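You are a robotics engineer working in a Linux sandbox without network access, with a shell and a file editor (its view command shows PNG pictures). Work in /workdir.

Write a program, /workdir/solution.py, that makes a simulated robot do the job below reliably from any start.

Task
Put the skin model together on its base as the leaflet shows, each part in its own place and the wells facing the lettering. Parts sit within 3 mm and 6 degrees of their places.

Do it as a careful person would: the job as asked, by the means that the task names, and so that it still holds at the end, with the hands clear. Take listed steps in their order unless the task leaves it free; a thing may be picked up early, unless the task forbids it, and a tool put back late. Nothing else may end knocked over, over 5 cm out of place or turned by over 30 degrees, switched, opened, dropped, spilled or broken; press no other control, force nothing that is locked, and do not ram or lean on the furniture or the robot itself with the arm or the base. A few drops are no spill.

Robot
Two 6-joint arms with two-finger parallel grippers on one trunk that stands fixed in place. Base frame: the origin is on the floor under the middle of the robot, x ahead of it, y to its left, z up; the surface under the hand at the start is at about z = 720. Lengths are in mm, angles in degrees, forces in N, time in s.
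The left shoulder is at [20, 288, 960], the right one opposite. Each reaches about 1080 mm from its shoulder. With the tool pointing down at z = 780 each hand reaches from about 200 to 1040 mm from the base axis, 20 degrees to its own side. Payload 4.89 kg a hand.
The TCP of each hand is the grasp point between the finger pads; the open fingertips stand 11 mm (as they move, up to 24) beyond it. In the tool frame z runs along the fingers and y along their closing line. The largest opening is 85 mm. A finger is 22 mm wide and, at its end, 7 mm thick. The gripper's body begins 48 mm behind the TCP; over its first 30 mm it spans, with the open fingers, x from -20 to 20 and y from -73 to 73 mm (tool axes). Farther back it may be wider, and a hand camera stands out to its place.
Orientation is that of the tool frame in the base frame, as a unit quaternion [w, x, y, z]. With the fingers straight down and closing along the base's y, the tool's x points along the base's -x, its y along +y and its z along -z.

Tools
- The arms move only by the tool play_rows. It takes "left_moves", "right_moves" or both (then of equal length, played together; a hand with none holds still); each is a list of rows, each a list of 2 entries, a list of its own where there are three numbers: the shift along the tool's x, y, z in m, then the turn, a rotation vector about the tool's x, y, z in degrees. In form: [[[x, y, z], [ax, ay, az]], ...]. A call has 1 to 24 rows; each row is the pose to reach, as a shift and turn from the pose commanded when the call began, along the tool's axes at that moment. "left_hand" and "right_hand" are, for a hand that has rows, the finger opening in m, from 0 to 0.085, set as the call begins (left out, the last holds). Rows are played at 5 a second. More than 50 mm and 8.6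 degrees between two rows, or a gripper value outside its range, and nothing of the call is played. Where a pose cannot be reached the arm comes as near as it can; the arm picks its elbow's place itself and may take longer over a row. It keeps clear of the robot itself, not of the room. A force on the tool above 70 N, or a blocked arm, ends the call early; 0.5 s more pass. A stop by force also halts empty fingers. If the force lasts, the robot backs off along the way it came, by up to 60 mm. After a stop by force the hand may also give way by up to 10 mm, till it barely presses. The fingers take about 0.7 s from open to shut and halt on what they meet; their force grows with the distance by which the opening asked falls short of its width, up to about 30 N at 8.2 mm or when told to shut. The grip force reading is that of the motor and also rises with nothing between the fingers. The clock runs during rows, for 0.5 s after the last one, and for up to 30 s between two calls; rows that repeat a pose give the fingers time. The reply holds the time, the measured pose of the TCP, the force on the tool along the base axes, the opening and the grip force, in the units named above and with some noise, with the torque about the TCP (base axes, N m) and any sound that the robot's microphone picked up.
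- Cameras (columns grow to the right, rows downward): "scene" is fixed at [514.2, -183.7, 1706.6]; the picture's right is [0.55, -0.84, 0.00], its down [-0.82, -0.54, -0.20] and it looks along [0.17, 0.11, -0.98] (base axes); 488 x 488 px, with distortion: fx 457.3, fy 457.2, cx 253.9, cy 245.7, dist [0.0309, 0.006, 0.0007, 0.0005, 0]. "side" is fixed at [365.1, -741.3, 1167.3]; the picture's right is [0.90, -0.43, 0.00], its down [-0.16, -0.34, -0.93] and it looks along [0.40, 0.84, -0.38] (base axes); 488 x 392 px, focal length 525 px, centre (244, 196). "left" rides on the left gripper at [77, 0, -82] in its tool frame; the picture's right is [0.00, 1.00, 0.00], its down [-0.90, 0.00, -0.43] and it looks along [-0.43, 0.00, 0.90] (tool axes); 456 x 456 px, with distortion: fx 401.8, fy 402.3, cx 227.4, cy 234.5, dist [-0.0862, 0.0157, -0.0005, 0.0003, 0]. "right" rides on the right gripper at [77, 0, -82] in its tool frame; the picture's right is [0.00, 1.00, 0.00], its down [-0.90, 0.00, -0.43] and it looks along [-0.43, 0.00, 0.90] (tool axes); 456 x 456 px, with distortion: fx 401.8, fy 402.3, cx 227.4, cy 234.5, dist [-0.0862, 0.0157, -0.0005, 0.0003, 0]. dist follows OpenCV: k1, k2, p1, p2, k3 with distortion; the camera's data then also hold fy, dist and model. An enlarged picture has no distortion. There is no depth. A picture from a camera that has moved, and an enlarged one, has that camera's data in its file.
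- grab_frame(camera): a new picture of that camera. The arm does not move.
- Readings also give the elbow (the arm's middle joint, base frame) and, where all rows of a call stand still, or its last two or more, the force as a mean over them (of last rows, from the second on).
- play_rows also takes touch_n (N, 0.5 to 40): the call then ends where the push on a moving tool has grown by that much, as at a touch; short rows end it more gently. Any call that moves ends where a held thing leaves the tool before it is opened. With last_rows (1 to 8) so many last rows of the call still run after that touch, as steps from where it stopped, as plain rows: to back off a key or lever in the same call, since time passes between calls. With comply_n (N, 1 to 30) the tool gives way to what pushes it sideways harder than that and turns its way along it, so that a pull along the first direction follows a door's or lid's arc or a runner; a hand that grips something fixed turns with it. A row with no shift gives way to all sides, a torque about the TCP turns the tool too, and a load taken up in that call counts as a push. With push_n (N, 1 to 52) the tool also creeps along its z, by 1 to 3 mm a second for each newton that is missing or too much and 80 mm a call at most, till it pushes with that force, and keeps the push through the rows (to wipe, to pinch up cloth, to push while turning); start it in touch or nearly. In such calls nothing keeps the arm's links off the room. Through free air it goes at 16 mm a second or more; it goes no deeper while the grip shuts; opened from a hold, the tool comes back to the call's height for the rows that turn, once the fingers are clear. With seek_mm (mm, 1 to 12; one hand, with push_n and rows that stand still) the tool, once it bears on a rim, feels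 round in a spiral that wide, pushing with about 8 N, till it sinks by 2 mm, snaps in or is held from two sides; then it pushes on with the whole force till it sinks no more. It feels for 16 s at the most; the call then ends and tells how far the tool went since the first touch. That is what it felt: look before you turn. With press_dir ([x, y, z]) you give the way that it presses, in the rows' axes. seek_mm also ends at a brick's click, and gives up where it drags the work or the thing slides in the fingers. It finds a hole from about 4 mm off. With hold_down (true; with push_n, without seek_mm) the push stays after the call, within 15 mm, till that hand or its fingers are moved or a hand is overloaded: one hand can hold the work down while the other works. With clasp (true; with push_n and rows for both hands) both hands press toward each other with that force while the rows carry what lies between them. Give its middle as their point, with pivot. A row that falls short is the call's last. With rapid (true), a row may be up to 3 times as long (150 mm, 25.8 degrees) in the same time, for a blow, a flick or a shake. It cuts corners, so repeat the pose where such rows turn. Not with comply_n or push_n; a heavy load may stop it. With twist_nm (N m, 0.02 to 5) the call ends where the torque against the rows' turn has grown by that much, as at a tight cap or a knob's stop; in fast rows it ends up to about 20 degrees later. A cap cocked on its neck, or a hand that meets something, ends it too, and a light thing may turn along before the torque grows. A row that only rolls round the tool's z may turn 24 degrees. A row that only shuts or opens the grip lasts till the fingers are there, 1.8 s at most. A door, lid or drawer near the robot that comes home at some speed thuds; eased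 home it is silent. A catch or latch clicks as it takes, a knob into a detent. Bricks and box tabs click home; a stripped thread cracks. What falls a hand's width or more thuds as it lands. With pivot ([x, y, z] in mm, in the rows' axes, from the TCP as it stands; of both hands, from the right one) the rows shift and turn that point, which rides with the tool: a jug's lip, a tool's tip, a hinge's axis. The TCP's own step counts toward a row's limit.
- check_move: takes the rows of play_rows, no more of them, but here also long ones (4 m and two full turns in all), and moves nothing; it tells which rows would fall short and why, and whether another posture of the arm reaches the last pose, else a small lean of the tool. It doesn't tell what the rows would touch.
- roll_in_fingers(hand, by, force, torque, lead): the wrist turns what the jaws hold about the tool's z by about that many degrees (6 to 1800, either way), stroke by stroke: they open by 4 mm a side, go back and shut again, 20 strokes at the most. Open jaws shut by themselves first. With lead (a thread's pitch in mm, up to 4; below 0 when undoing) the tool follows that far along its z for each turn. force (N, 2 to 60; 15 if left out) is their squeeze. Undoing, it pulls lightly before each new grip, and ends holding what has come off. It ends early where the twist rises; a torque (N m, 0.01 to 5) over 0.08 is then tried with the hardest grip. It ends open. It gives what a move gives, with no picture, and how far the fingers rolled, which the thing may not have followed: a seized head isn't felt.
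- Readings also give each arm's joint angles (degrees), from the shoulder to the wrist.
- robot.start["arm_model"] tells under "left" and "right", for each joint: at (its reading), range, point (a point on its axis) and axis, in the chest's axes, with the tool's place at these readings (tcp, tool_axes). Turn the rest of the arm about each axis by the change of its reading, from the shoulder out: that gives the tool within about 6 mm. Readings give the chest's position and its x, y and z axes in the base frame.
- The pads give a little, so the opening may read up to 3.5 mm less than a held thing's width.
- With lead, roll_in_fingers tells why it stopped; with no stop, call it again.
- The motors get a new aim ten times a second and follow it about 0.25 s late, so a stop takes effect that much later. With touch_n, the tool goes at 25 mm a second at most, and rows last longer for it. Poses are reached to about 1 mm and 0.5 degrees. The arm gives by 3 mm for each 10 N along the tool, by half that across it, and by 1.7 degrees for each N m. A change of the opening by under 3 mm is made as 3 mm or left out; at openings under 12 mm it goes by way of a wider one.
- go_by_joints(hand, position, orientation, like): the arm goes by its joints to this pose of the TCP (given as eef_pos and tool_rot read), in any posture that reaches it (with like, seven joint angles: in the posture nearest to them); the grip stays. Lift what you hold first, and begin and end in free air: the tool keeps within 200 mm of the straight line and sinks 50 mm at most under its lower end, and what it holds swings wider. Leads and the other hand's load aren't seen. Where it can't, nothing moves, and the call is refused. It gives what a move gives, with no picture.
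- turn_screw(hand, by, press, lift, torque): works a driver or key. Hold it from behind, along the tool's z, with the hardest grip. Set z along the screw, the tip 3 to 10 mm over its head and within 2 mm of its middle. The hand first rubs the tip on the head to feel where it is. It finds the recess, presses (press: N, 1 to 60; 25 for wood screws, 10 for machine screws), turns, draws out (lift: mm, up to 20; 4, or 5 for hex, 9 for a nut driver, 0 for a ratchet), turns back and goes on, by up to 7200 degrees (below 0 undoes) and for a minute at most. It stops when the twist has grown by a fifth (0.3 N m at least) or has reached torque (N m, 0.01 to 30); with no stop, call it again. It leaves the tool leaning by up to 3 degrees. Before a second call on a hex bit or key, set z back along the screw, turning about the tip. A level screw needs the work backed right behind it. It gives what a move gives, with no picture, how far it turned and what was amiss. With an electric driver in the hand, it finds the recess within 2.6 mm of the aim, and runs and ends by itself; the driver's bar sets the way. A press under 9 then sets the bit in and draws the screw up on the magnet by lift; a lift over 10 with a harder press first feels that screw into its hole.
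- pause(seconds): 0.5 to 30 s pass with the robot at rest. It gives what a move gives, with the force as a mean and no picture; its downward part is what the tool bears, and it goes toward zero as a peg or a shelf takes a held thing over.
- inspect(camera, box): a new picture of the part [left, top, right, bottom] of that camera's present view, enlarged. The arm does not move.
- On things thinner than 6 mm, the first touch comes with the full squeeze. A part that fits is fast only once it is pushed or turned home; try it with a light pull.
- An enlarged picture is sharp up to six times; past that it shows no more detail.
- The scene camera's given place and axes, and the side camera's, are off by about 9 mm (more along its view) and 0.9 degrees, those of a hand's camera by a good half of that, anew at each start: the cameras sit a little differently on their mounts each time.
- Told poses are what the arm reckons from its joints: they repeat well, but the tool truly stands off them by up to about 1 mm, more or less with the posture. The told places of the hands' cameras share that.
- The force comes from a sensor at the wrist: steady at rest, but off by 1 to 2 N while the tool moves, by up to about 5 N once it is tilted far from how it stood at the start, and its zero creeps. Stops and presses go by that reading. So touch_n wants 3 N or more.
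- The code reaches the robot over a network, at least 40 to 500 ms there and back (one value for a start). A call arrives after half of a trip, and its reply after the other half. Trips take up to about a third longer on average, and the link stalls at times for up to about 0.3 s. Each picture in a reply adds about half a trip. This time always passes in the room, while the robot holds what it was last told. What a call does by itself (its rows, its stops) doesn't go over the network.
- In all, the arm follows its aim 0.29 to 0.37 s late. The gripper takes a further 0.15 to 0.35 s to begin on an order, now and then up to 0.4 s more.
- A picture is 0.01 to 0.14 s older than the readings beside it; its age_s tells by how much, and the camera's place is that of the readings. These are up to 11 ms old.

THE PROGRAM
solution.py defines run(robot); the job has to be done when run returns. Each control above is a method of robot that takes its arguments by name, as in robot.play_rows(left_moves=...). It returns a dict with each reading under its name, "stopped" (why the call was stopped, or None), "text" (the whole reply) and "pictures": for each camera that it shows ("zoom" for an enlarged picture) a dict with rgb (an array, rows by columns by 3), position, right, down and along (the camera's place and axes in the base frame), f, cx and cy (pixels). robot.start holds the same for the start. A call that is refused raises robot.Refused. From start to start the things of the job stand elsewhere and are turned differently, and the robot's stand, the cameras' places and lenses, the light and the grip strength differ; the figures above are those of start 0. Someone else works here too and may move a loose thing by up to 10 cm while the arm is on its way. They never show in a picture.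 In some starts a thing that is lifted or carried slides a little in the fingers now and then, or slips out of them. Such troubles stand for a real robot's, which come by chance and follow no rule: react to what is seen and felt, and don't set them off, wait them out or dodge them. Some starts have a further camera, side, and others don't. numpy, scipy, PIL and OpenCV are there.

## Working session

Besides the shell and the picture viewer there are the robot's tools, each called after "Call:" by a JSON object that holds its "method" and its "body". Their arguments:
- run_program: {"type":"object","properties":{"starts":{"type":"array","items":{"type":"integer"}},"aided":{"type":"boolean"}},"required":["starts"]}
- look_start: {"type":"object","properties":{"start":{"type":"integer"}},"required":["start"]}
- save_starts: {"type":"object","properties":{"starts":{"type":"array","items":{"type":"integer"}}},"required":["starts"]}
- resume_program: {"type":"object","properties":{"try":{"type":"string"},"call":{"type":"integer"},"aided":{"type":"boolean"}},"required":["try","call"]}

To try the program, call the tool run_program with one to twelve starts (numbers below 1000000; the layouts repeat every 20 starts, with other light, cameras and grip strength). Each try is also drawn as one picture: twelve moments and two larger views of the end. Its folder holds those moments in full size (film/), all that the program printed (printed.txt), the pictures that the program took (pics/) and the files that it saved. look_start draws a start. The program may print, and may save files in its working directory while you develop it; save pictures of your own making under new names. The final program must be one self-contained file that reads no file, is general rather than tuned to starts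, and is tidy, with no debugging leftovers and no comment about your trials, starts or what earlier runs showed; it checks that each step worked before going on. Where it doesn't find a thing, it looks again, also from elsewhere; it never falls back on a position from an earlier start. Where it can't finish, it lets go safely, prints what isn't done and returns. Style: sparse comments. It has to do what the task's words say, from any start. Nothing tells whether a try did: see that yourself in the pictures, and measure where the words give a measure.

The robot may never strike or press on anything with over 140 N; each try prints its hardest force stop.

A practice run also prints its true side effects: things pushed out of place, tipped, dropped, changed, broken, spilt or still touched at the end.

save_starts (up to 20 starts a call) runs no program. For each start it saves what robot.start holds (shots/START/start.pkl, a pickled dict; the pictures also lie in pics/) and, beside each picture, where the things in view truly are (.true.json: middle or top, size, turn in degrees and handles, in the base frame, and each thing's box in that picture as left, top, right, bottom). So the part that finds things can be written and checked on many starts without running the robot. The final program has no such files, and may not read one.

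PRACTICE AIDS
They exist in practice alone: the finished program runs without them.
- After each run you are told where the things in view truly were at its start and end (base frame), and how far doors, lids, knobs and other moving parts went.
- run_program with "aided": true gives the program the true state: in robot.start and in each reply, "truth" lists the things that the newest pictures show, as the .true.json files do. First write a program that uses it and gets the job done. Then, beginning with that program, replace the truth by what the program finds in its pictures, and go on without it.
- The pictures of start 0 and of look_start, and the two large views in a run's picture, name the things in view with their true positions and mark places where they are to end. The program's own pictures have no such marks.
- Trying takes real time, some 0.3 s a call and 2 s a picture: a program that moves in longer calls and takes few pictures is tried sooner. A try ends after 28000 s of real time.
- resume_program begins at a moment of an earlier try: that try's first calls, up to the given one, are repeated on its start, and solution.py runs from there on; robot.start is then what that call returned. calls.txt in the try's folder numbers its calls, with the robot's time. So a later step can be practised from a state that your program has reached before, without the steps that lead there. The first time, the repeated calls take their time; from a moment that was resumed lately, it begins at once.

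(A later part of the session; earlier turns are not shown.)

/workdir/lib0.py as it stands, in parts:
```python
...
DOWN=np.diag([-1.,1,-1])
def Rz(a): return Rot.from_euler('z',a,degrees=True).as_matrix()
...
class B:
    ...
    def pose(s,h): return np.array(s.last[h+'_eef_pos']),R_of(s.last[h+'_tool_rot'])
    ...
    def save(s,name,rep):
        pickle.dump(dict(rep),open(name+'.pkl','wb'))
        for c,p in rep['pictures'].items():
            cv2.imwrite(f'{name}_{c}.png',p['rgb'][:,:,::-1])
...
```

View /workdir/v/a.png

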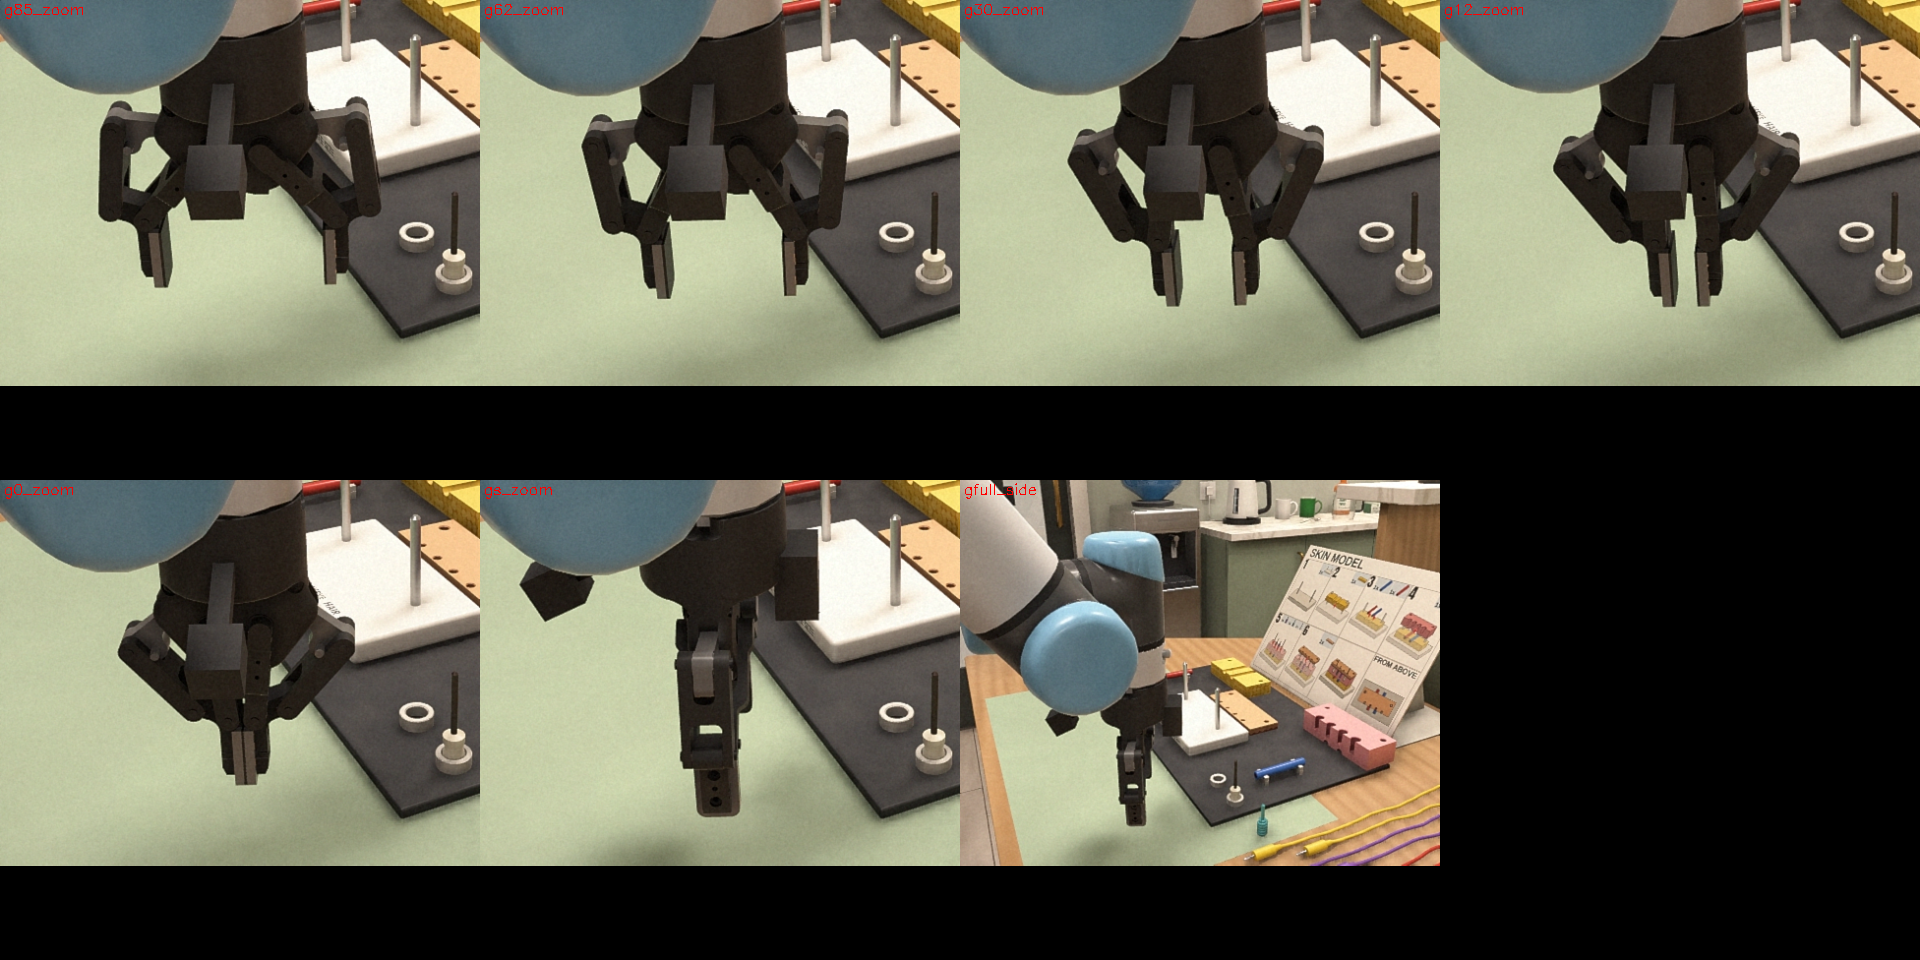

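View /workdir/v/b.png

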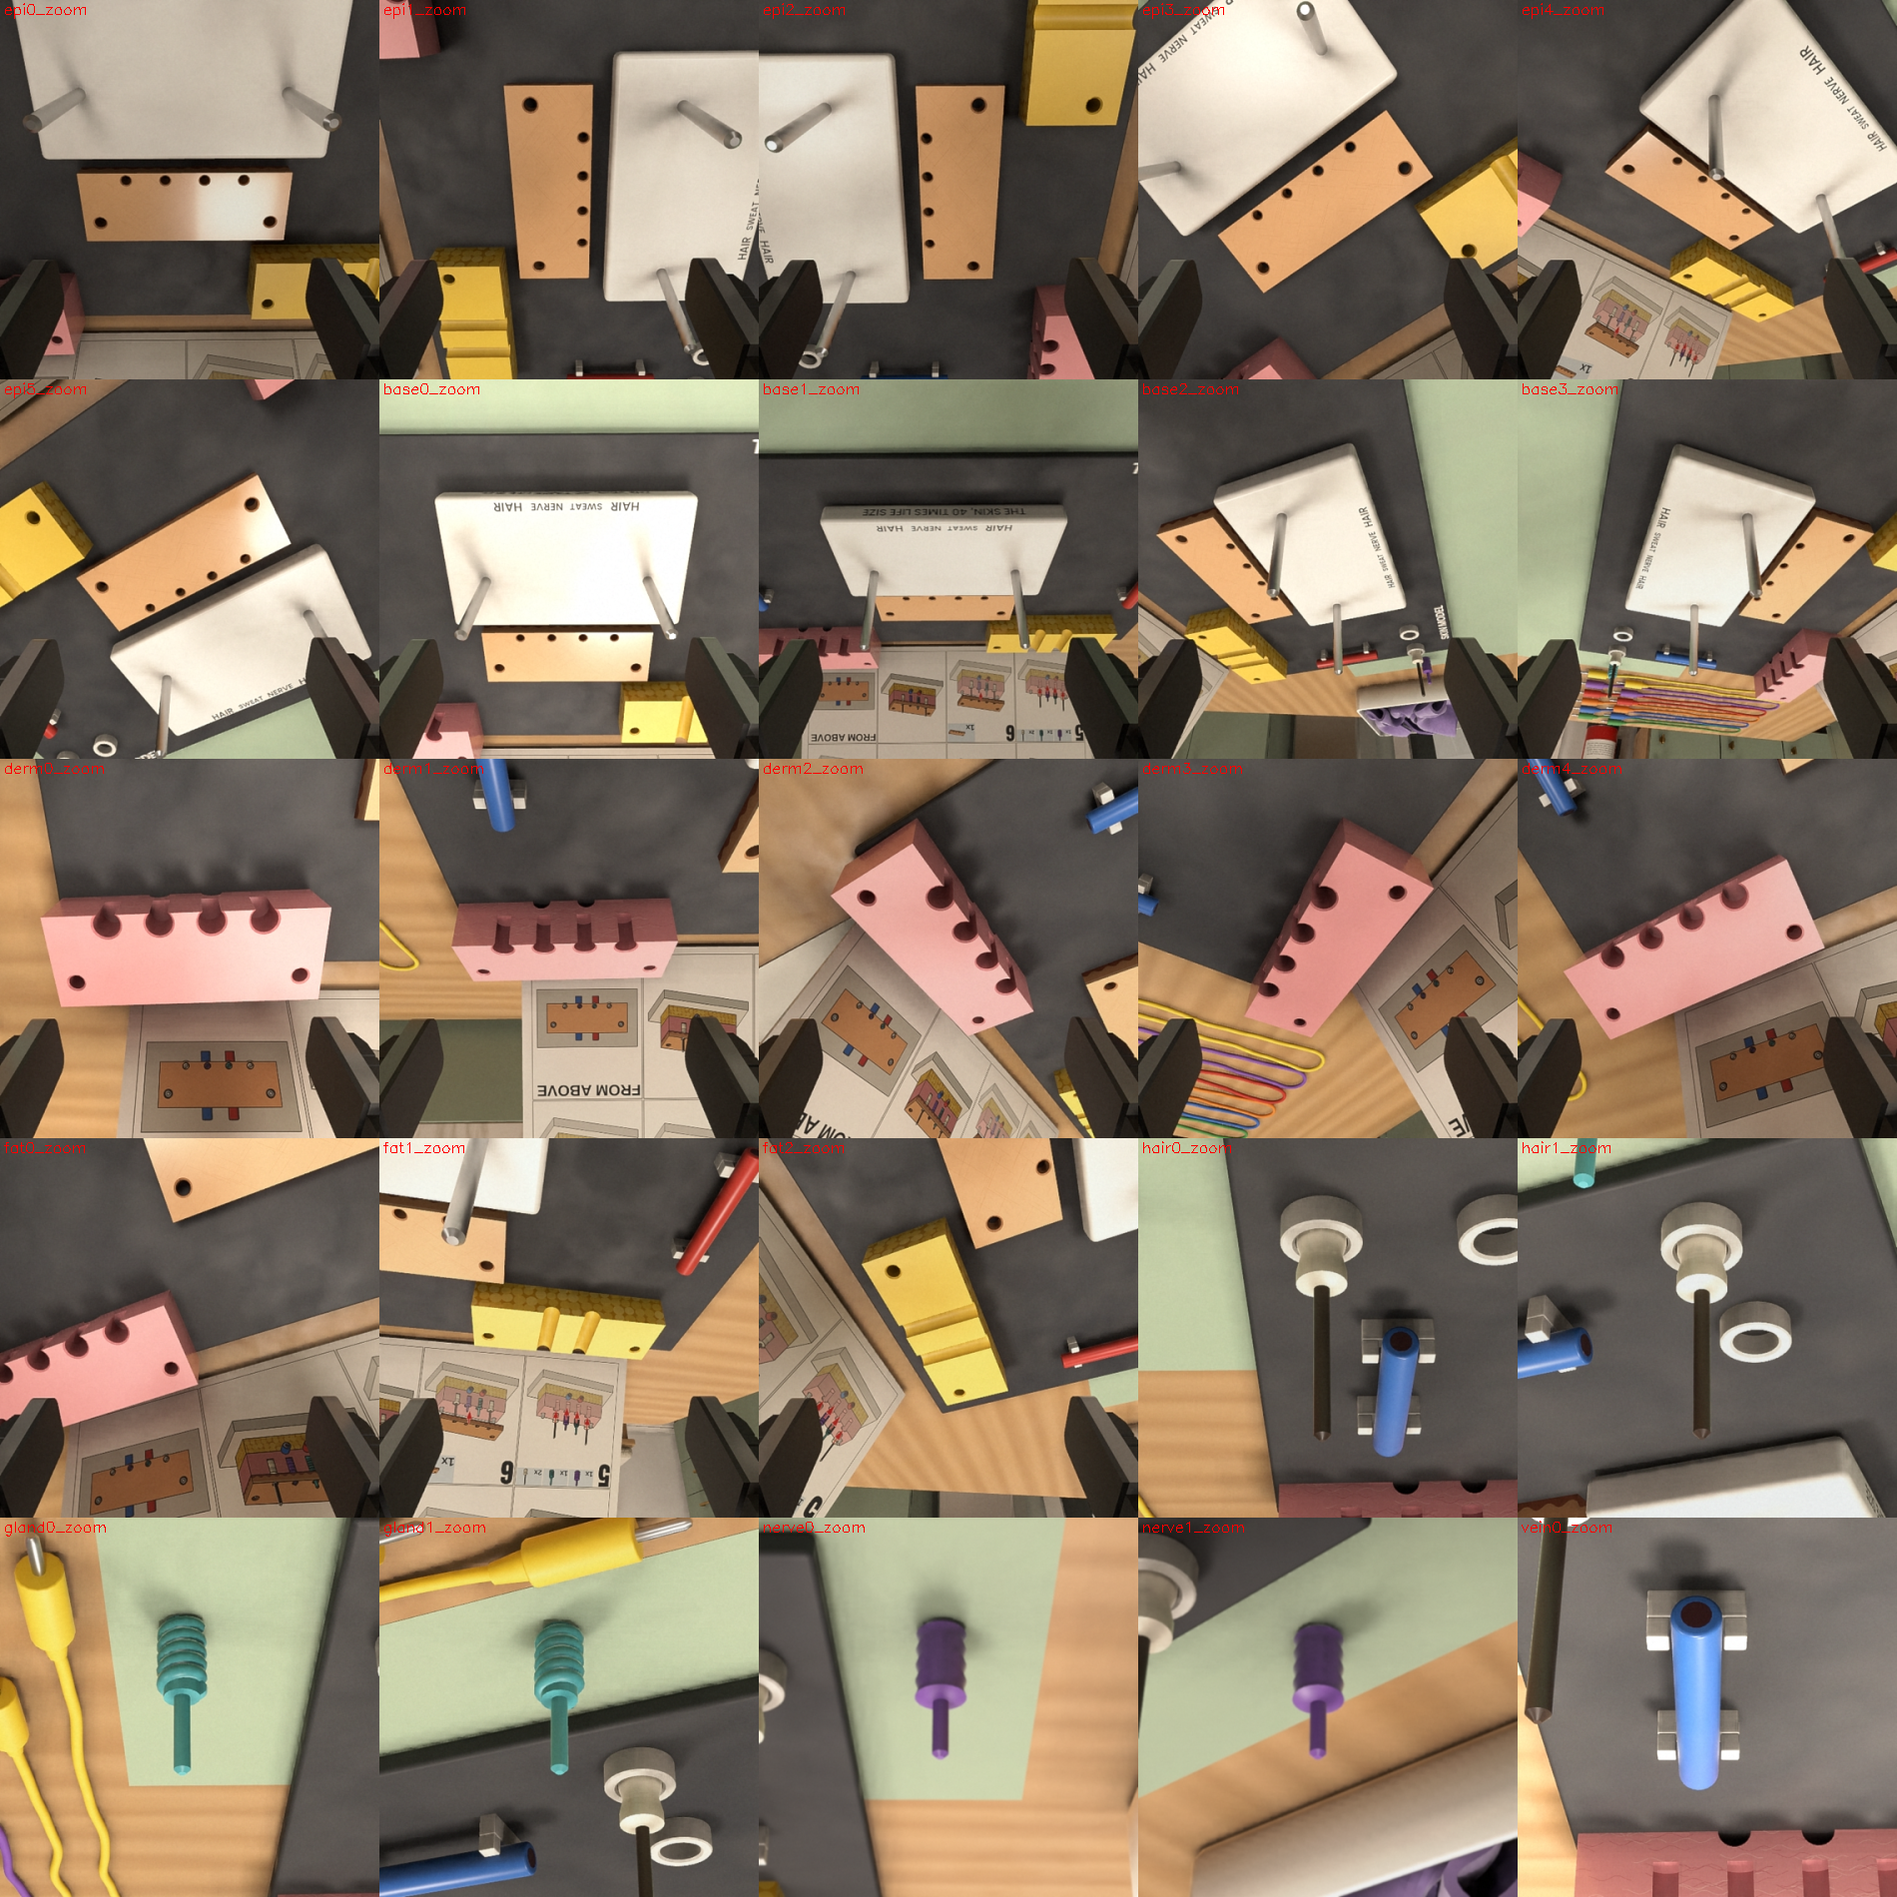

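```bash
cd /workdir; cat > meas.py <<'E'
import numpy as np, cv2, pickle, sys
from scipy.spatial.transform import Rotation as Rot
from scipy.optimize import least_squares
from scipy.ndimage import map_coordinates
D='runs/006_start0/'
def load(n,D=D): return pickle.load(open(D+n+'.pkl','rb'))['pictures']['zoom']
def cam(p,c):
    R=np.array([p['right'],p['down'],p['along']]).T; R=Rot.from_matrix(R).as_matrix()
    return p['position']+R@c[:3], R@Rot.from_rotvec(np.radians(c[3:6])).as_matrix()
def proj(p,c,X):
    o,R=cam(p,c); Y=(X-o)@R
    return Y[:,:2]/Y[:,2:]*p['f']+[p['cx']-.5,p['cy']-.5]
def seg(a,b,n): 
    a,b=np.array(a,float),np.array(b,float); t=np.linspace(.06,.94,n)[:,None]; return a+(b-a)*t,np.tile((b-a)/np.linalg.norm(b-a),(n,1))
def circ(x,y,z,r,n=16,a0=0,a1=360):
    a=np.radians(np.linspace(a0,a1,n,endpoint=False)); return np.c_[x+r*np.cos(a),y+r*np.sin(a),z+0*a],np.c_[np.sin(a),-np.cos(a),0*a]
def rect(x,y,z,w=28,l=76):
    c=[[x-w,y-l,z],[x+w,y-l,z],[x+w,y+l,z],[x-w,y+l,z]]
    return [seg(c[i],c[(i+1)%4],25) for i in range(4)]
def cat(L): return np.vstack([l[0] for l in L]),np.vstack([l[1] for l in L])
def search(p,uv,nr,L):
    im=cv2.GaussianBlur(p['rgb'].astype(np.float32),(0,0),0.8)
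    s=np.arange(-L-1,L+1.01,0.25); pts=uv[:,None]+s[None,:,None]*nr[:,None]
    v=np.stack([map_coordinates(im[...,k],[pts[...,1],pts[...,0]],order=3) for k in range(3)],-1)
    g=np.linalg.norm(v[:,8:]-v[:,:-8],axis=2); s=s[4:-4]
    k=g.argmax(1); ok=(g.max(1)>15)&(k>0)&(k<len(s)-1)&(uv.min(1)>8)&(uv.max(1)<447)
    return uv+s[k][:,None]*nr,ok
def solve(views,model,x0,prior,Ls=(14,8,4,2,2)):
    x=np.array(x0,float)
    for L in Ls:
        obs=[]
        for i,p in enumerate(views):
            c,X,T=model(x,i); uv=proj(p,c,X); t=proj(p,c,X+T*.1)-uv; nr=np.c_[t[:,1],-t[:,0]]/np.linalg.norm(t,axis=1)[:,None]
            m,ok=search(p,uv,nr,L); obs.append((m,nr,ok))
        def res(x,sep=False):
            out=[]
            for i,p in enumerate(views):
                c,X,T=model(x,i); m,nr,ok=obs[i]; out.append(((proj(p,c,X)-m)*nr).sum(1)[ok])
            if sep: return out
            return np.concatenate(out+[(x-x0)/prior])
        x=least_squares(res,x,loss='cauchy',f_scale=L/5).x
    print('med res',[round(float(np.median(abs(r))),2) for r in res(x,True)])
    return x
def ortho(p,c,o,ax,ay,w,h,s=10):
    gx,gy=np.meshgrid(np.arange(-w*s,w*s+1)/s,np.arange(-h*s,h*s+1)/s)
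    X=np.array(o)+gx.reshape(-1,1)*ax+gy.reshape(-1,1)*np.array(ay); uv=proj(p,c,X).astype(np.float32).reshape(*gx.shape,2)
    im=cv2.remap(p['rgb'],uv[...,0],uv[...,1],cv2.INTER_CUBIC)[:,:,::-1].copy()
    return im
if __name__=='__main__':
    np.set_printoptions(precision=2,suppress=True,linewidth=150)
    V=[load(f'epi{i}') for i in range(6)]
    x=solve(V,lambda x,i:(x[:6],*cat(rect(*x[6:9]))),[0]*6+[801,-10,741],np.array([30]*3+[5]*3+[30]*3)); print(x)
    c=x[:6]
    def m(x,i):
        o=x[6:9]; hx,hy,hr,px,py1,py2,pr=x[9:16]
        return x[:6]+np.r_[x[16+3*i:19+3*i],0,0,0],*cat(rect(*o)+[circ(o[0]+hx,o[1]+s*hy,o[2],hr) for s in(-1,1)]+[circ(o[0]+px,o[1]+y,o[2],pr) for y in(-py2,-py1,py1,py2)])
    x=solve(V,m,list(x)+[12,64,4.5,-22,14,42,3.5]+[0]*18,np.array([30]*3+[5]*3+[30]*10+[1]*18),Ls=(4,3,2)); print(x[:16]); print(x[16:].reshape(-1,3))
    np.save('c0.npy',c)
    ims=[ortho(V[0],c,x[6:9],[0,-1,0],[-1,0,0],85,32),ortho(load('derm0'),c,[900,-180,764],Rot.from_euler('z',2,degrees=True).apply([0,-1,0]),Rot.from_euler('z',2,degrees=True).apply([-1,0,0]),85,32),ortho(load('fat2'),c,[870,120,754],[0,-1,0],[-1,0,0],85,32)]
    for im in ims:
        for k in range(-80,81,10): im[::4,850+k*10]=(0,255,0)
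        for k in range(-30,31,10): im[320+k*10,::4]=(0,255,0)
    cv2.imwrite('v/a.png',np.vstack(ims))
    ims=[]
    for n,o in (('hair0',[660,-235,728]),('hair1',[660,-235,728]),('gland0',[663,-299,720]),('gland1',[663,-299,720]),('nerve0',[653,270,720])):
        p=load(n); cc=c if n!='nerve0' else c*0; d=np.array(o)-cam(p,cc)[0]; ax=np.cross(d,[0,0,1]); ax/=np.linalg.norm(ax)
        im=ortho(p,cc,np.array(o)+[0,0,30],ax,[0,0,-1],15,42,12)
        for k in range(-10,11,5): im[::4,180+k*12]=(0,255,0)
        for k in range(-40,41,10): im[504+k*12,::4]=(0,255,0)
        ims.append(im)
    cv2.imwrite('v/b.png',np.hstack(ims))
E
python3 meas.py
```

```text
med res [0.24, 0.26, 0.24, 0.25, 0.24, 0.24]
[  2.32   0.04  -1.64  -0.31   0.06   0.34 800.51 -10.29 741.03]
med res [0.23, 0.23, 0.24, 0.22, 0.23, 0.24]
[  2.68   1.74  -2.35  -0.01  -0.02   0.36 800.61 -10.3  741.46  11.88  63.63   4.61 -22.4   13.95  41.83   3.7 ]
[[-0.    0.03  0.09]
 [ 0.08 -0.12 -0.2 ]
 [-0.06 -0.07 -0.01]
 [-0.05  0.05  0.33]
 [ 0.2   0.54 -0.18]
 [-0.14 -0.1   0.04]]
```

View /workdir/v/a.png

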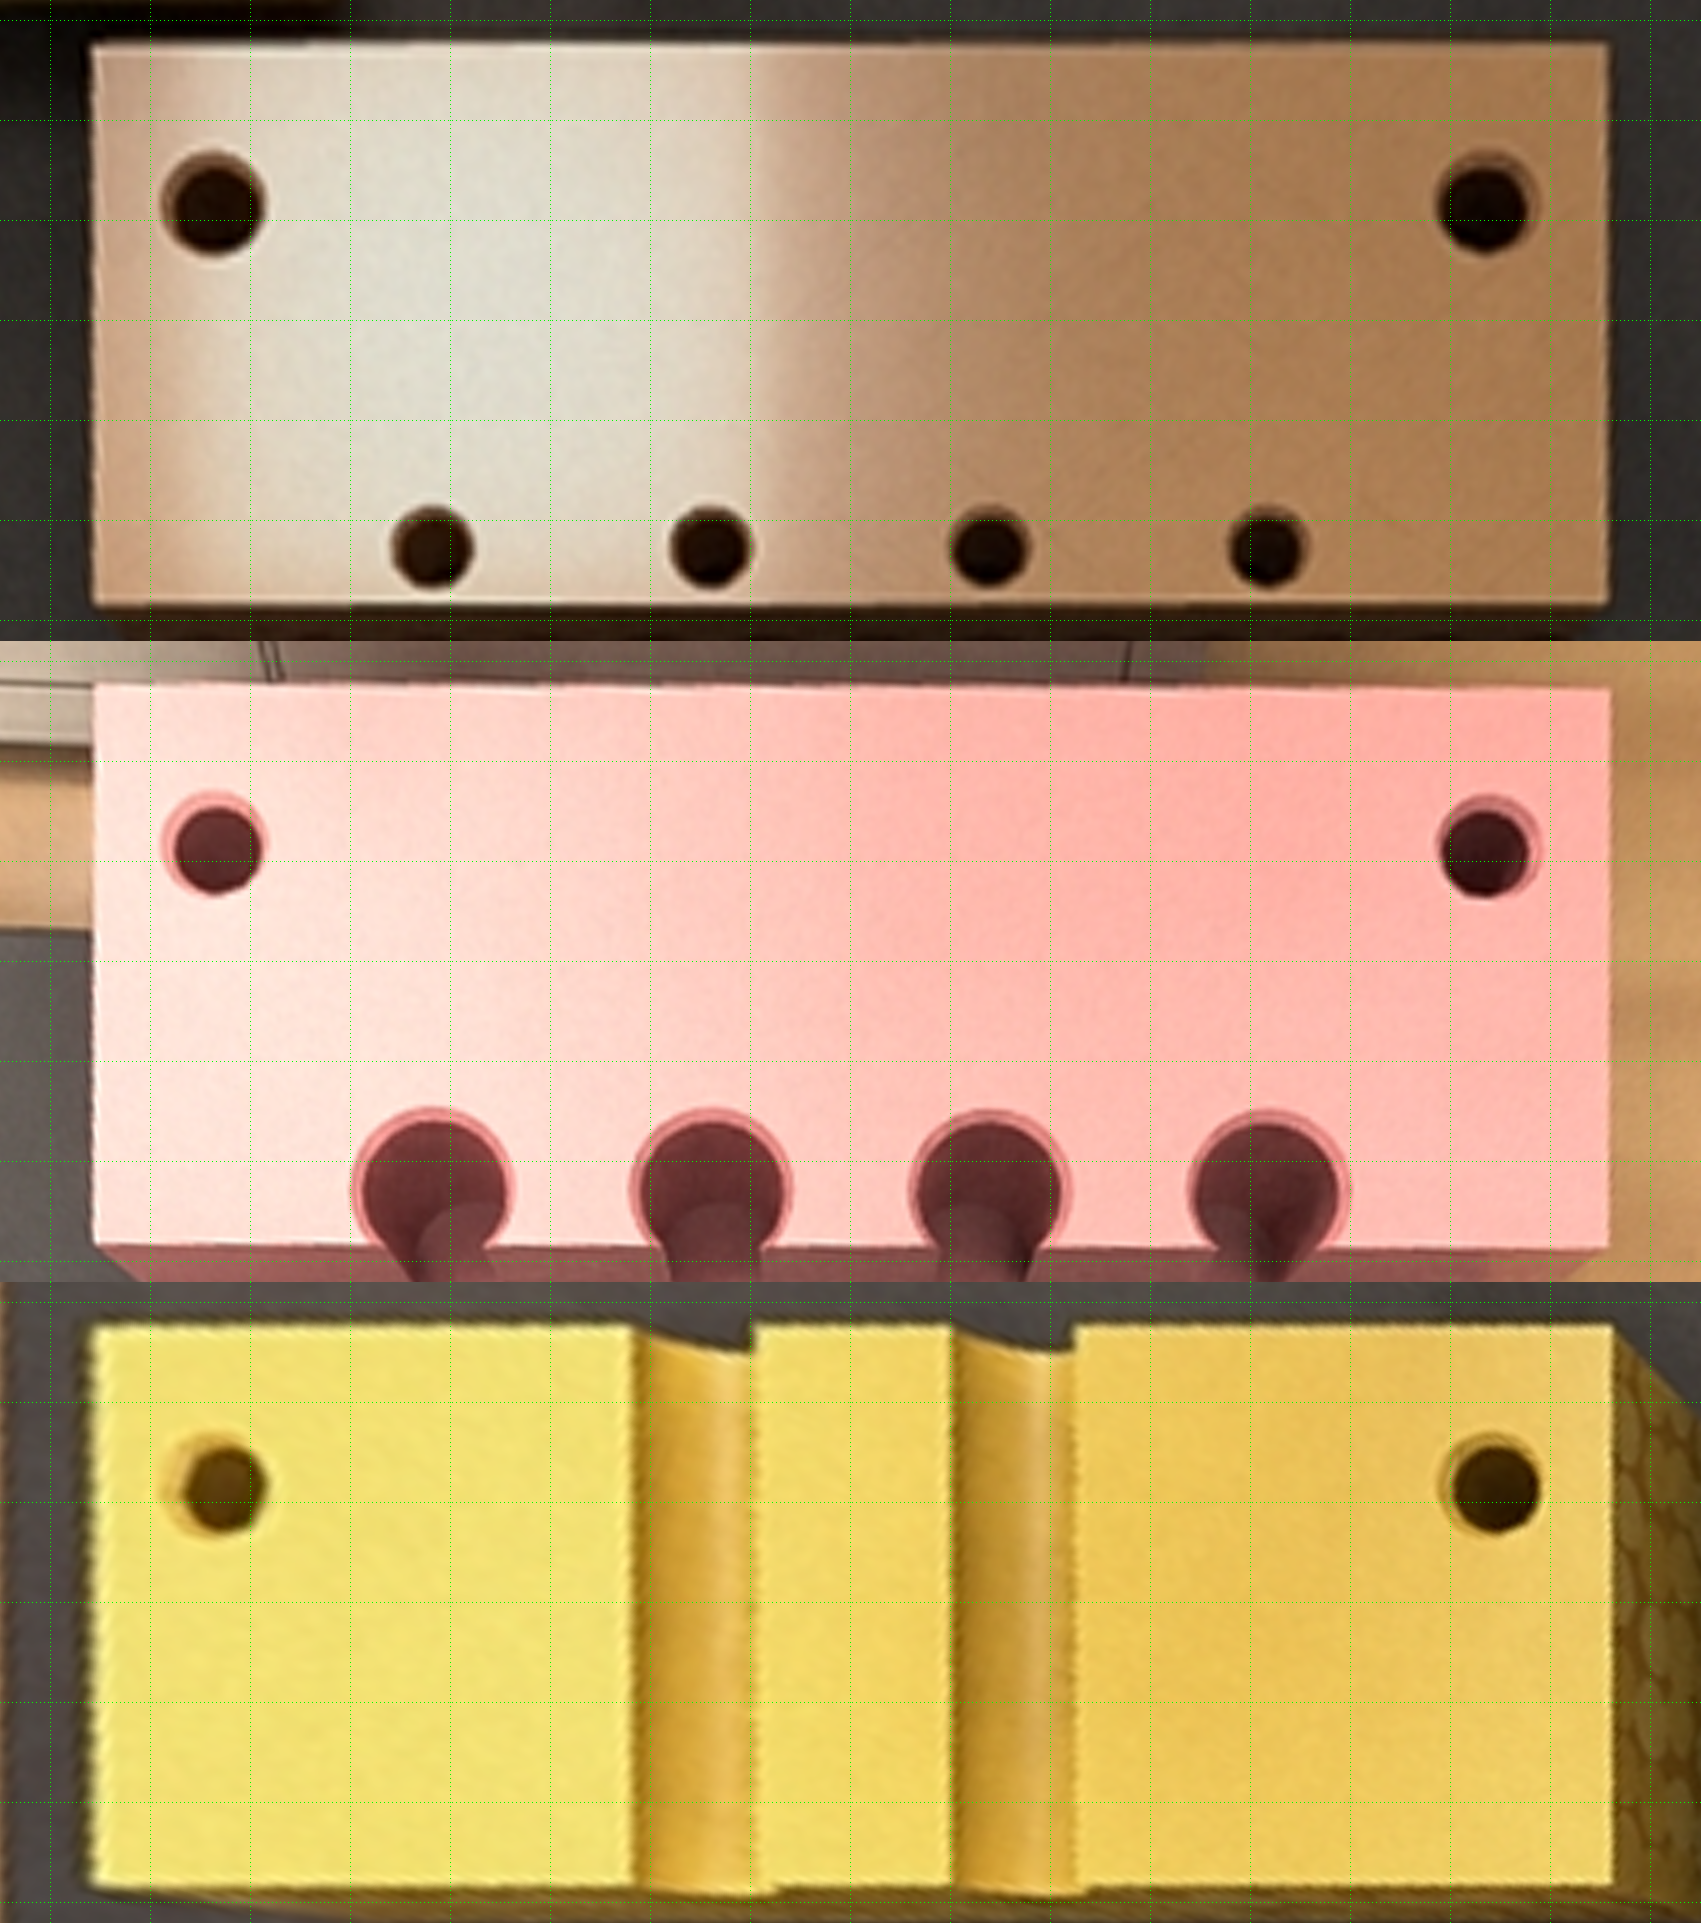

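View /workdir/v/b.png

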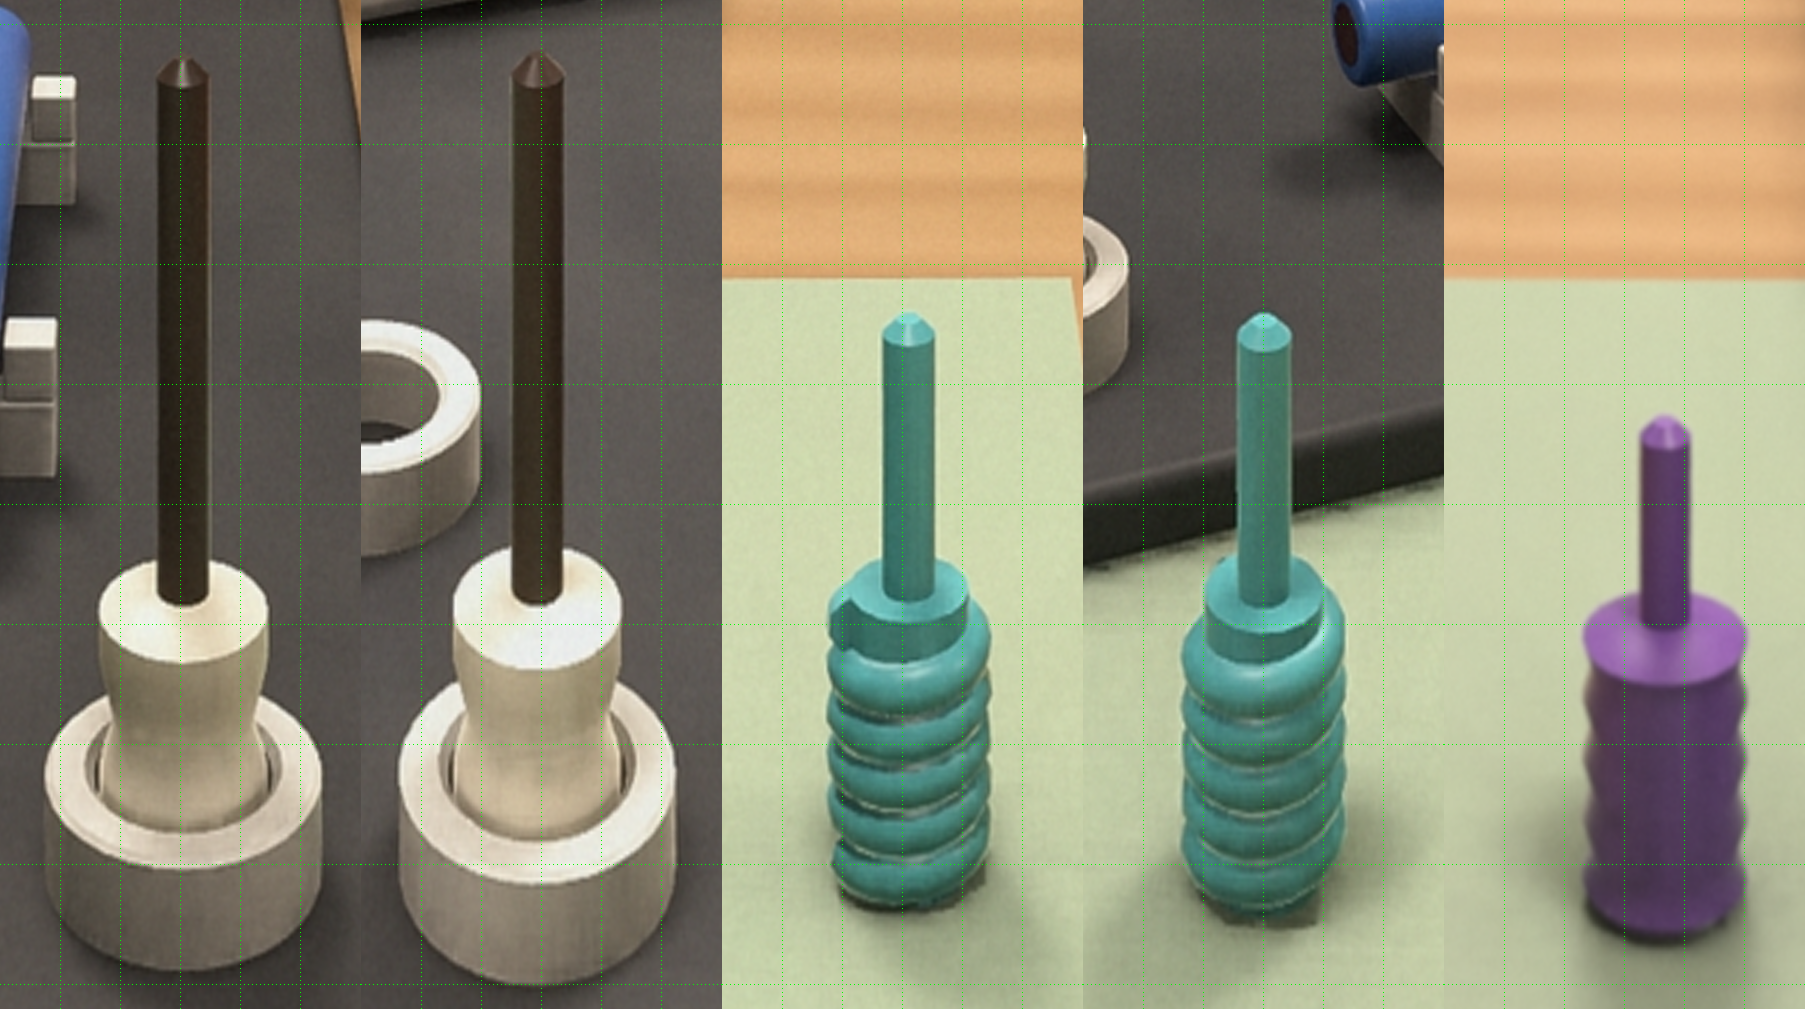

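```bash
cd /workdir; cat > meas2.py <<'E'
from meas import *
import glob
np.set_printoptions(precision=2,suppress=True,linewidth=150)
seen={}
for f in glob.glob('runs/00[36]_start0/*.pkl'):
    t=pickle.load(open(f,'rb'))['truth']
    for x in (t['things'] if isinstance(t,dict) else t): seen[x['name']]=x
for k,v in seen.items(): print({a:b for a,b in v.items() if a!='box'})
c=np.load('c0.npy')
V=[load(f'base{i}') for i in range(4)]+[load(f'epi{i}') for i in range(6)]
def cyl(a,b,r,o,n=15):
    X,T=seg(a,b,n); v=X-o; s=np.cross(T,v); s/=np.linalg.norm(s,axis=1)[:,None]
    return [(X+r*s,T),(X-r*s,T)]
def m(x,i):
    cc=x[:6]; o=cam(V[i],cc)[0]; bx,by,top,r,px,py,pr,w,l=x[6:15]
    L=[]
    for s in(-1,1): L+=cyl([bx+px,by+s*py,750],[bx+px,by+s*py,818],pr,o)
    cs=np.array([[-1,-1],[1,-1],[1,1],[-1,1]])*[w-r,l-r]+[bx,by]; N=np.array([[0,-1,0],[1,0,0],[0,1,0],[-1,0,0]])
    for k in range(4):
        a,b=cs[k],cs[(k+1)%4]
        vis=(V[i]['position'][:2]-[705,-10])@N[k][:2]>(91 if k%2==0 else 51)
        z=728+r if vis else top-r
        if vis: continue
        two=cyl([*a,z],[*b,z],r,o,25)
        L.append(max(two,key=lambda q:q[0][0]@N[k]))
    L+=rect(*x[15:18])
    return cc,*cat(L)
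x=solve(V,m,list(c)+[704.6,-10.3,744,4,18,64,4,55,95,800.5,-10.3,741],np.array([30]*3+[5]*3+[30]*12),Ls=(10,6,4,2,2)); print(x)
ims=[]
for i,p in enumerate(V[:6]):
    im=cv2.resize(p['rgb'][:,:,::-1],None,fx=1.4,fy=1.4); cc,X,T=m(x,i)
    for u in proj(p,cc,X): cv2.circle(im,tuple(np.round((u+.5)*1.4-.5).astype(int)),1,(0,0,255),-1)
    ims.append(im)
cv2.imwrite('v/a.png',np.vstack([np.hstack(ims[:3]),np.hstack(ims[3:])]))
a=ortho(load('derm1'),c,[872,-181,746],Rot.from_euler('z',2,degrees=True).apply([0,-1,0]),[0,0,-1],80,22)
b=ortho(load('fat1'),c,[842,120,741],[0,-1,0],[0,0,-1],80,22)
d=ortho(load('base1'),c,[650,-10,738],[0,-1,0],[0,0,-1],100,22,8)
for im in (a,b):
    for k in range(-20,21,10): im[220+k*10,::4]=(0,255,0)
for k in range(-20,21,10): d[176+k*8,::4]=(0,255,0)
cv2.imwrite('v/b.png',np.vstack([a,b,d]))
E
python3 meas2.py
cat lib0.py > solution.py; cat >> solution.py <<'E'
def run(robot):
    b=B(robot); h='right'
    P,R=b.pose(h); P=P.copy()
    def mv(p,Rn,step=40,hold=2,tag='',**kw):
        nonlocal P,R
        d=R.T@(np.array(p,float)-P); rv=Rot.from_matrix(R.T@Rn).as_rotvec(degrees=True)
        n=int(max(1,np.ceil(np.linalg.norm(d)/step),np.ceil(np.linalg.norm(rv)/8)))
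        rows=[[list(d*k/n/1000),list(rv*k/n)] for k in range(1,n+1)]; rows+=[rows[-1]]*hold
        r=robot.play_rows(right_moves=rows,**kw); P,R=np.array(p,float),Rn; rep(r,tag)
    def rep(r,tag):
        b.last=r; p,Rm=b.pose(h)
        print(tag,np.round(P,1),'err',np.round(p-P,1),np.round(Rot.from_matrix(Rm@R.T).as_rotvec(degrees=True),2),r['t'],r[h+'_wrist_force'],r['stopped'])
    mv([700,-50,900],Rz(90)@DOWN,hold=0); rep(robot.pause(seconds=1),'pause');rep(robot.pause(seconds=1),'pause')
    for i in range(4): mv(P,R,tag='zero')
    for i in range(6): mv(P+[0.3,0,0],R,tag='x.3')
    for i in range(4): mv(P+[0,0,-2],R,tag='z2',hold=0)
    for i in range(4): mv(P+[0,0,-10],R,tag='z10',step=3)
    for i in range(4): mv(P+[0,0,10],R,tag='z10t',step=3,touch_n=5)
    for i in range(3):
        mv([600,-300,900],DOWN); mv([700,-50,900],Rz(90)@DOWN)
    for y in (-300,0,200,300,400):
        for x in (600,750,900):
            r=robot.check_move(right_moves=[[list(R.T@(np.array([x,y,860])-P)/1000),[0,0,0]]]); print(x,y,r['text'][:200])
    print(r)
E
```

```text
{'name': 'fat layer', 'centre': [870.0, 120.0, 741.0], 'size': [152.0, 56.0, 26.0], 'yaw': -90.0, 'tilt': 0, 'foot_top_z': [728.0, 754.0]}
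{'name': 'dermis layer', 'centre': [900.0, -180.0, 746.0], 'size': [152.0, 56.0, 36.0], 'yaw': -88.0, 'tilt': 0, 'foot_top_z': [728.0, 764.0]}
{'name': 'epidermis layer', 'centre': [801.0, -10.0, 734.0], 'size': [152.0, 56.0, 13.0], 'yaw': -90.0, 'tilt': 0, 'foot_top_z': [728.0, 741.0]}
{'name': 'model artery', 'centre': [750.0, 190.0, 742.0], 'size': [12.0, 84.0, 12.0], 'yaw': -90.0, 'tilt': 0, 'foot_top_z': [736.0, 748.0]}
{'name': 'model vein', 'centre': [750.0, -210.0, 742.0], 'size': [12.0, 84.0, 12.0], 'yaw': -90.0, 'tilt': 0, 'foot_top_z': [736.0, 748.0]}
{'name': 'hair follicle', 'centre': [660.0, -235.0, 762.0], 'size': [14.0, 14.0, 68.0], 'yaw': -90.0, 'tilt': 0, 'foot_top_z': [728.0, 796.0]}
{'name': 'sweat gland', 'centre': [663.0, -299.0, 743.0], 'size': [14.0, 14.0, 46.0], 'yaw': 109.0, 'tilt': 0, 'foot_top_z': [720.0, 766.0]}
{'name': 'nerve ending', 'centre': [653.0, 270.0, 740.0], 'size': [14.0, 14.0, 40.0], 'yaw': -69.0, 'tilt': 0, 'foot_top_z': [720.0, 760.0]}
{'name': 'parts board', 'centre': [765.0, -10.0, 731.0], 'size': [500.0, 310.0, 22.0], 'yaw': -90.0, 'tilt': 0, 'foot_top_z': [720.0, 742.0]}
{'name': 'skin model base', 'centre': [705.0, -10.0, 776.0], 'size': [190.0, 110.0, 96.0], 'yaw': -90.0, 'tilt': 0, 'foot_top_z': [728.0, 824.0]}
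{'name': 'skin model leaflet', 'centre': [1040.0, -10.0, 853.0], 'size': [420.0, 193.0, 265.0], 'yaw': -90.0, 'tilt': 0, 'foot_top_z': [720.0, 985.0]}
{'name': 'yellow toner plug', 'centre': [702.0, -356.0, 726.0], 'size': [12.0, 12.0, 52.0], 'yaw': 90.0, 'tilt': 90, 'foot_top_z': [720.0, 732.0]}
{'name': 'purple toner plug', 'centre': [702.0, -398.0, 726.0], 'size': [12.0, 12.0, 52.0], 'yaw': 90.0, 'tilt': 90, 'foot_top_z': [720.0, 732.0]}
{'name': 'yellow toner lead', 'centre': [843.0, -344.0, 722.0], 'corners': [[983.0, -331.0, 722.0], [666.0, -334.0, 726.0], [666.0, -334.0, 726.0], [986.0, -357.0, 722.0]], 'top_z': 726.0}
{'name': 'red toner plug', 'centre': [702.0, -440.0, 726.0], 'size': [12.0, 12.0, 52.0], 'yaw': 90.0, 'tilt': 90, 'foot_top_z': [720.0, 733.0]}
{'name': 'orange toner plug', 'centre': [642.0, -462.0, 726.0], 'size': [12.0, 12.0, 52.0], 'yaw': 90.0, 'tilt': 90, 'foot_top_z': [720.0, 732.0]}
{'name': 'purple face towel', 'centre': [700.0, 426.0, 743.0], 'corners': [[772.0, 493.0, 736.0], [628.0, 504.0, 728.0], [622.0, 347.0, 739.0], [768.0, 348.0, 741.0]], 'top_z': 779.0, 'own_corners': [[628.0, 504.0, 728.0], [622.0, 347.0, 739.0], [764.0, 355.0, 753.0], [716.0, 482.0, 763.0]], 'lies_open': 0.29}
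{'name': 'white towel dish', 'centre': [700.0, 425.0, 740.0], 'size': [170.0, 170.0, 40.0], 'yaw': -90.0, 'tilt': 0, 'foot_top_z': [720.0, 760.0]}
{'name': 'purple toner lead', 'centre': [843.0, -387.0, 722.0], 'corners': [[983.0, -374.0, 722.0], [666.0, -377.0, 726.0], [666.0, -377.0, 726.0], [986.0, -399.0, 722.0]], 'top_z': 726.0}
{'name': 'red toner lead', 'centre': [843.0, -429.0, 722.0], 'corners': [[979.0, -420.0, 722.0], [666.0, -419.0, 726.0], [666.0, -419.0, 726.0], [980.0, -444.0, 722.0]], 'top_z': 726.0}
med res [0.25, 0.26, 0.2, 0.24, 0.04, 0.26, 0.25, 0.25, 0.25, 0.01]
[  2.58   0.37  -1.79  -0.26   0.01   0.33 704.68 -10.32 751.1    5.57  17.14  62.35  -0.    55.1   94.87 800.48 -10.28 741.15]
```

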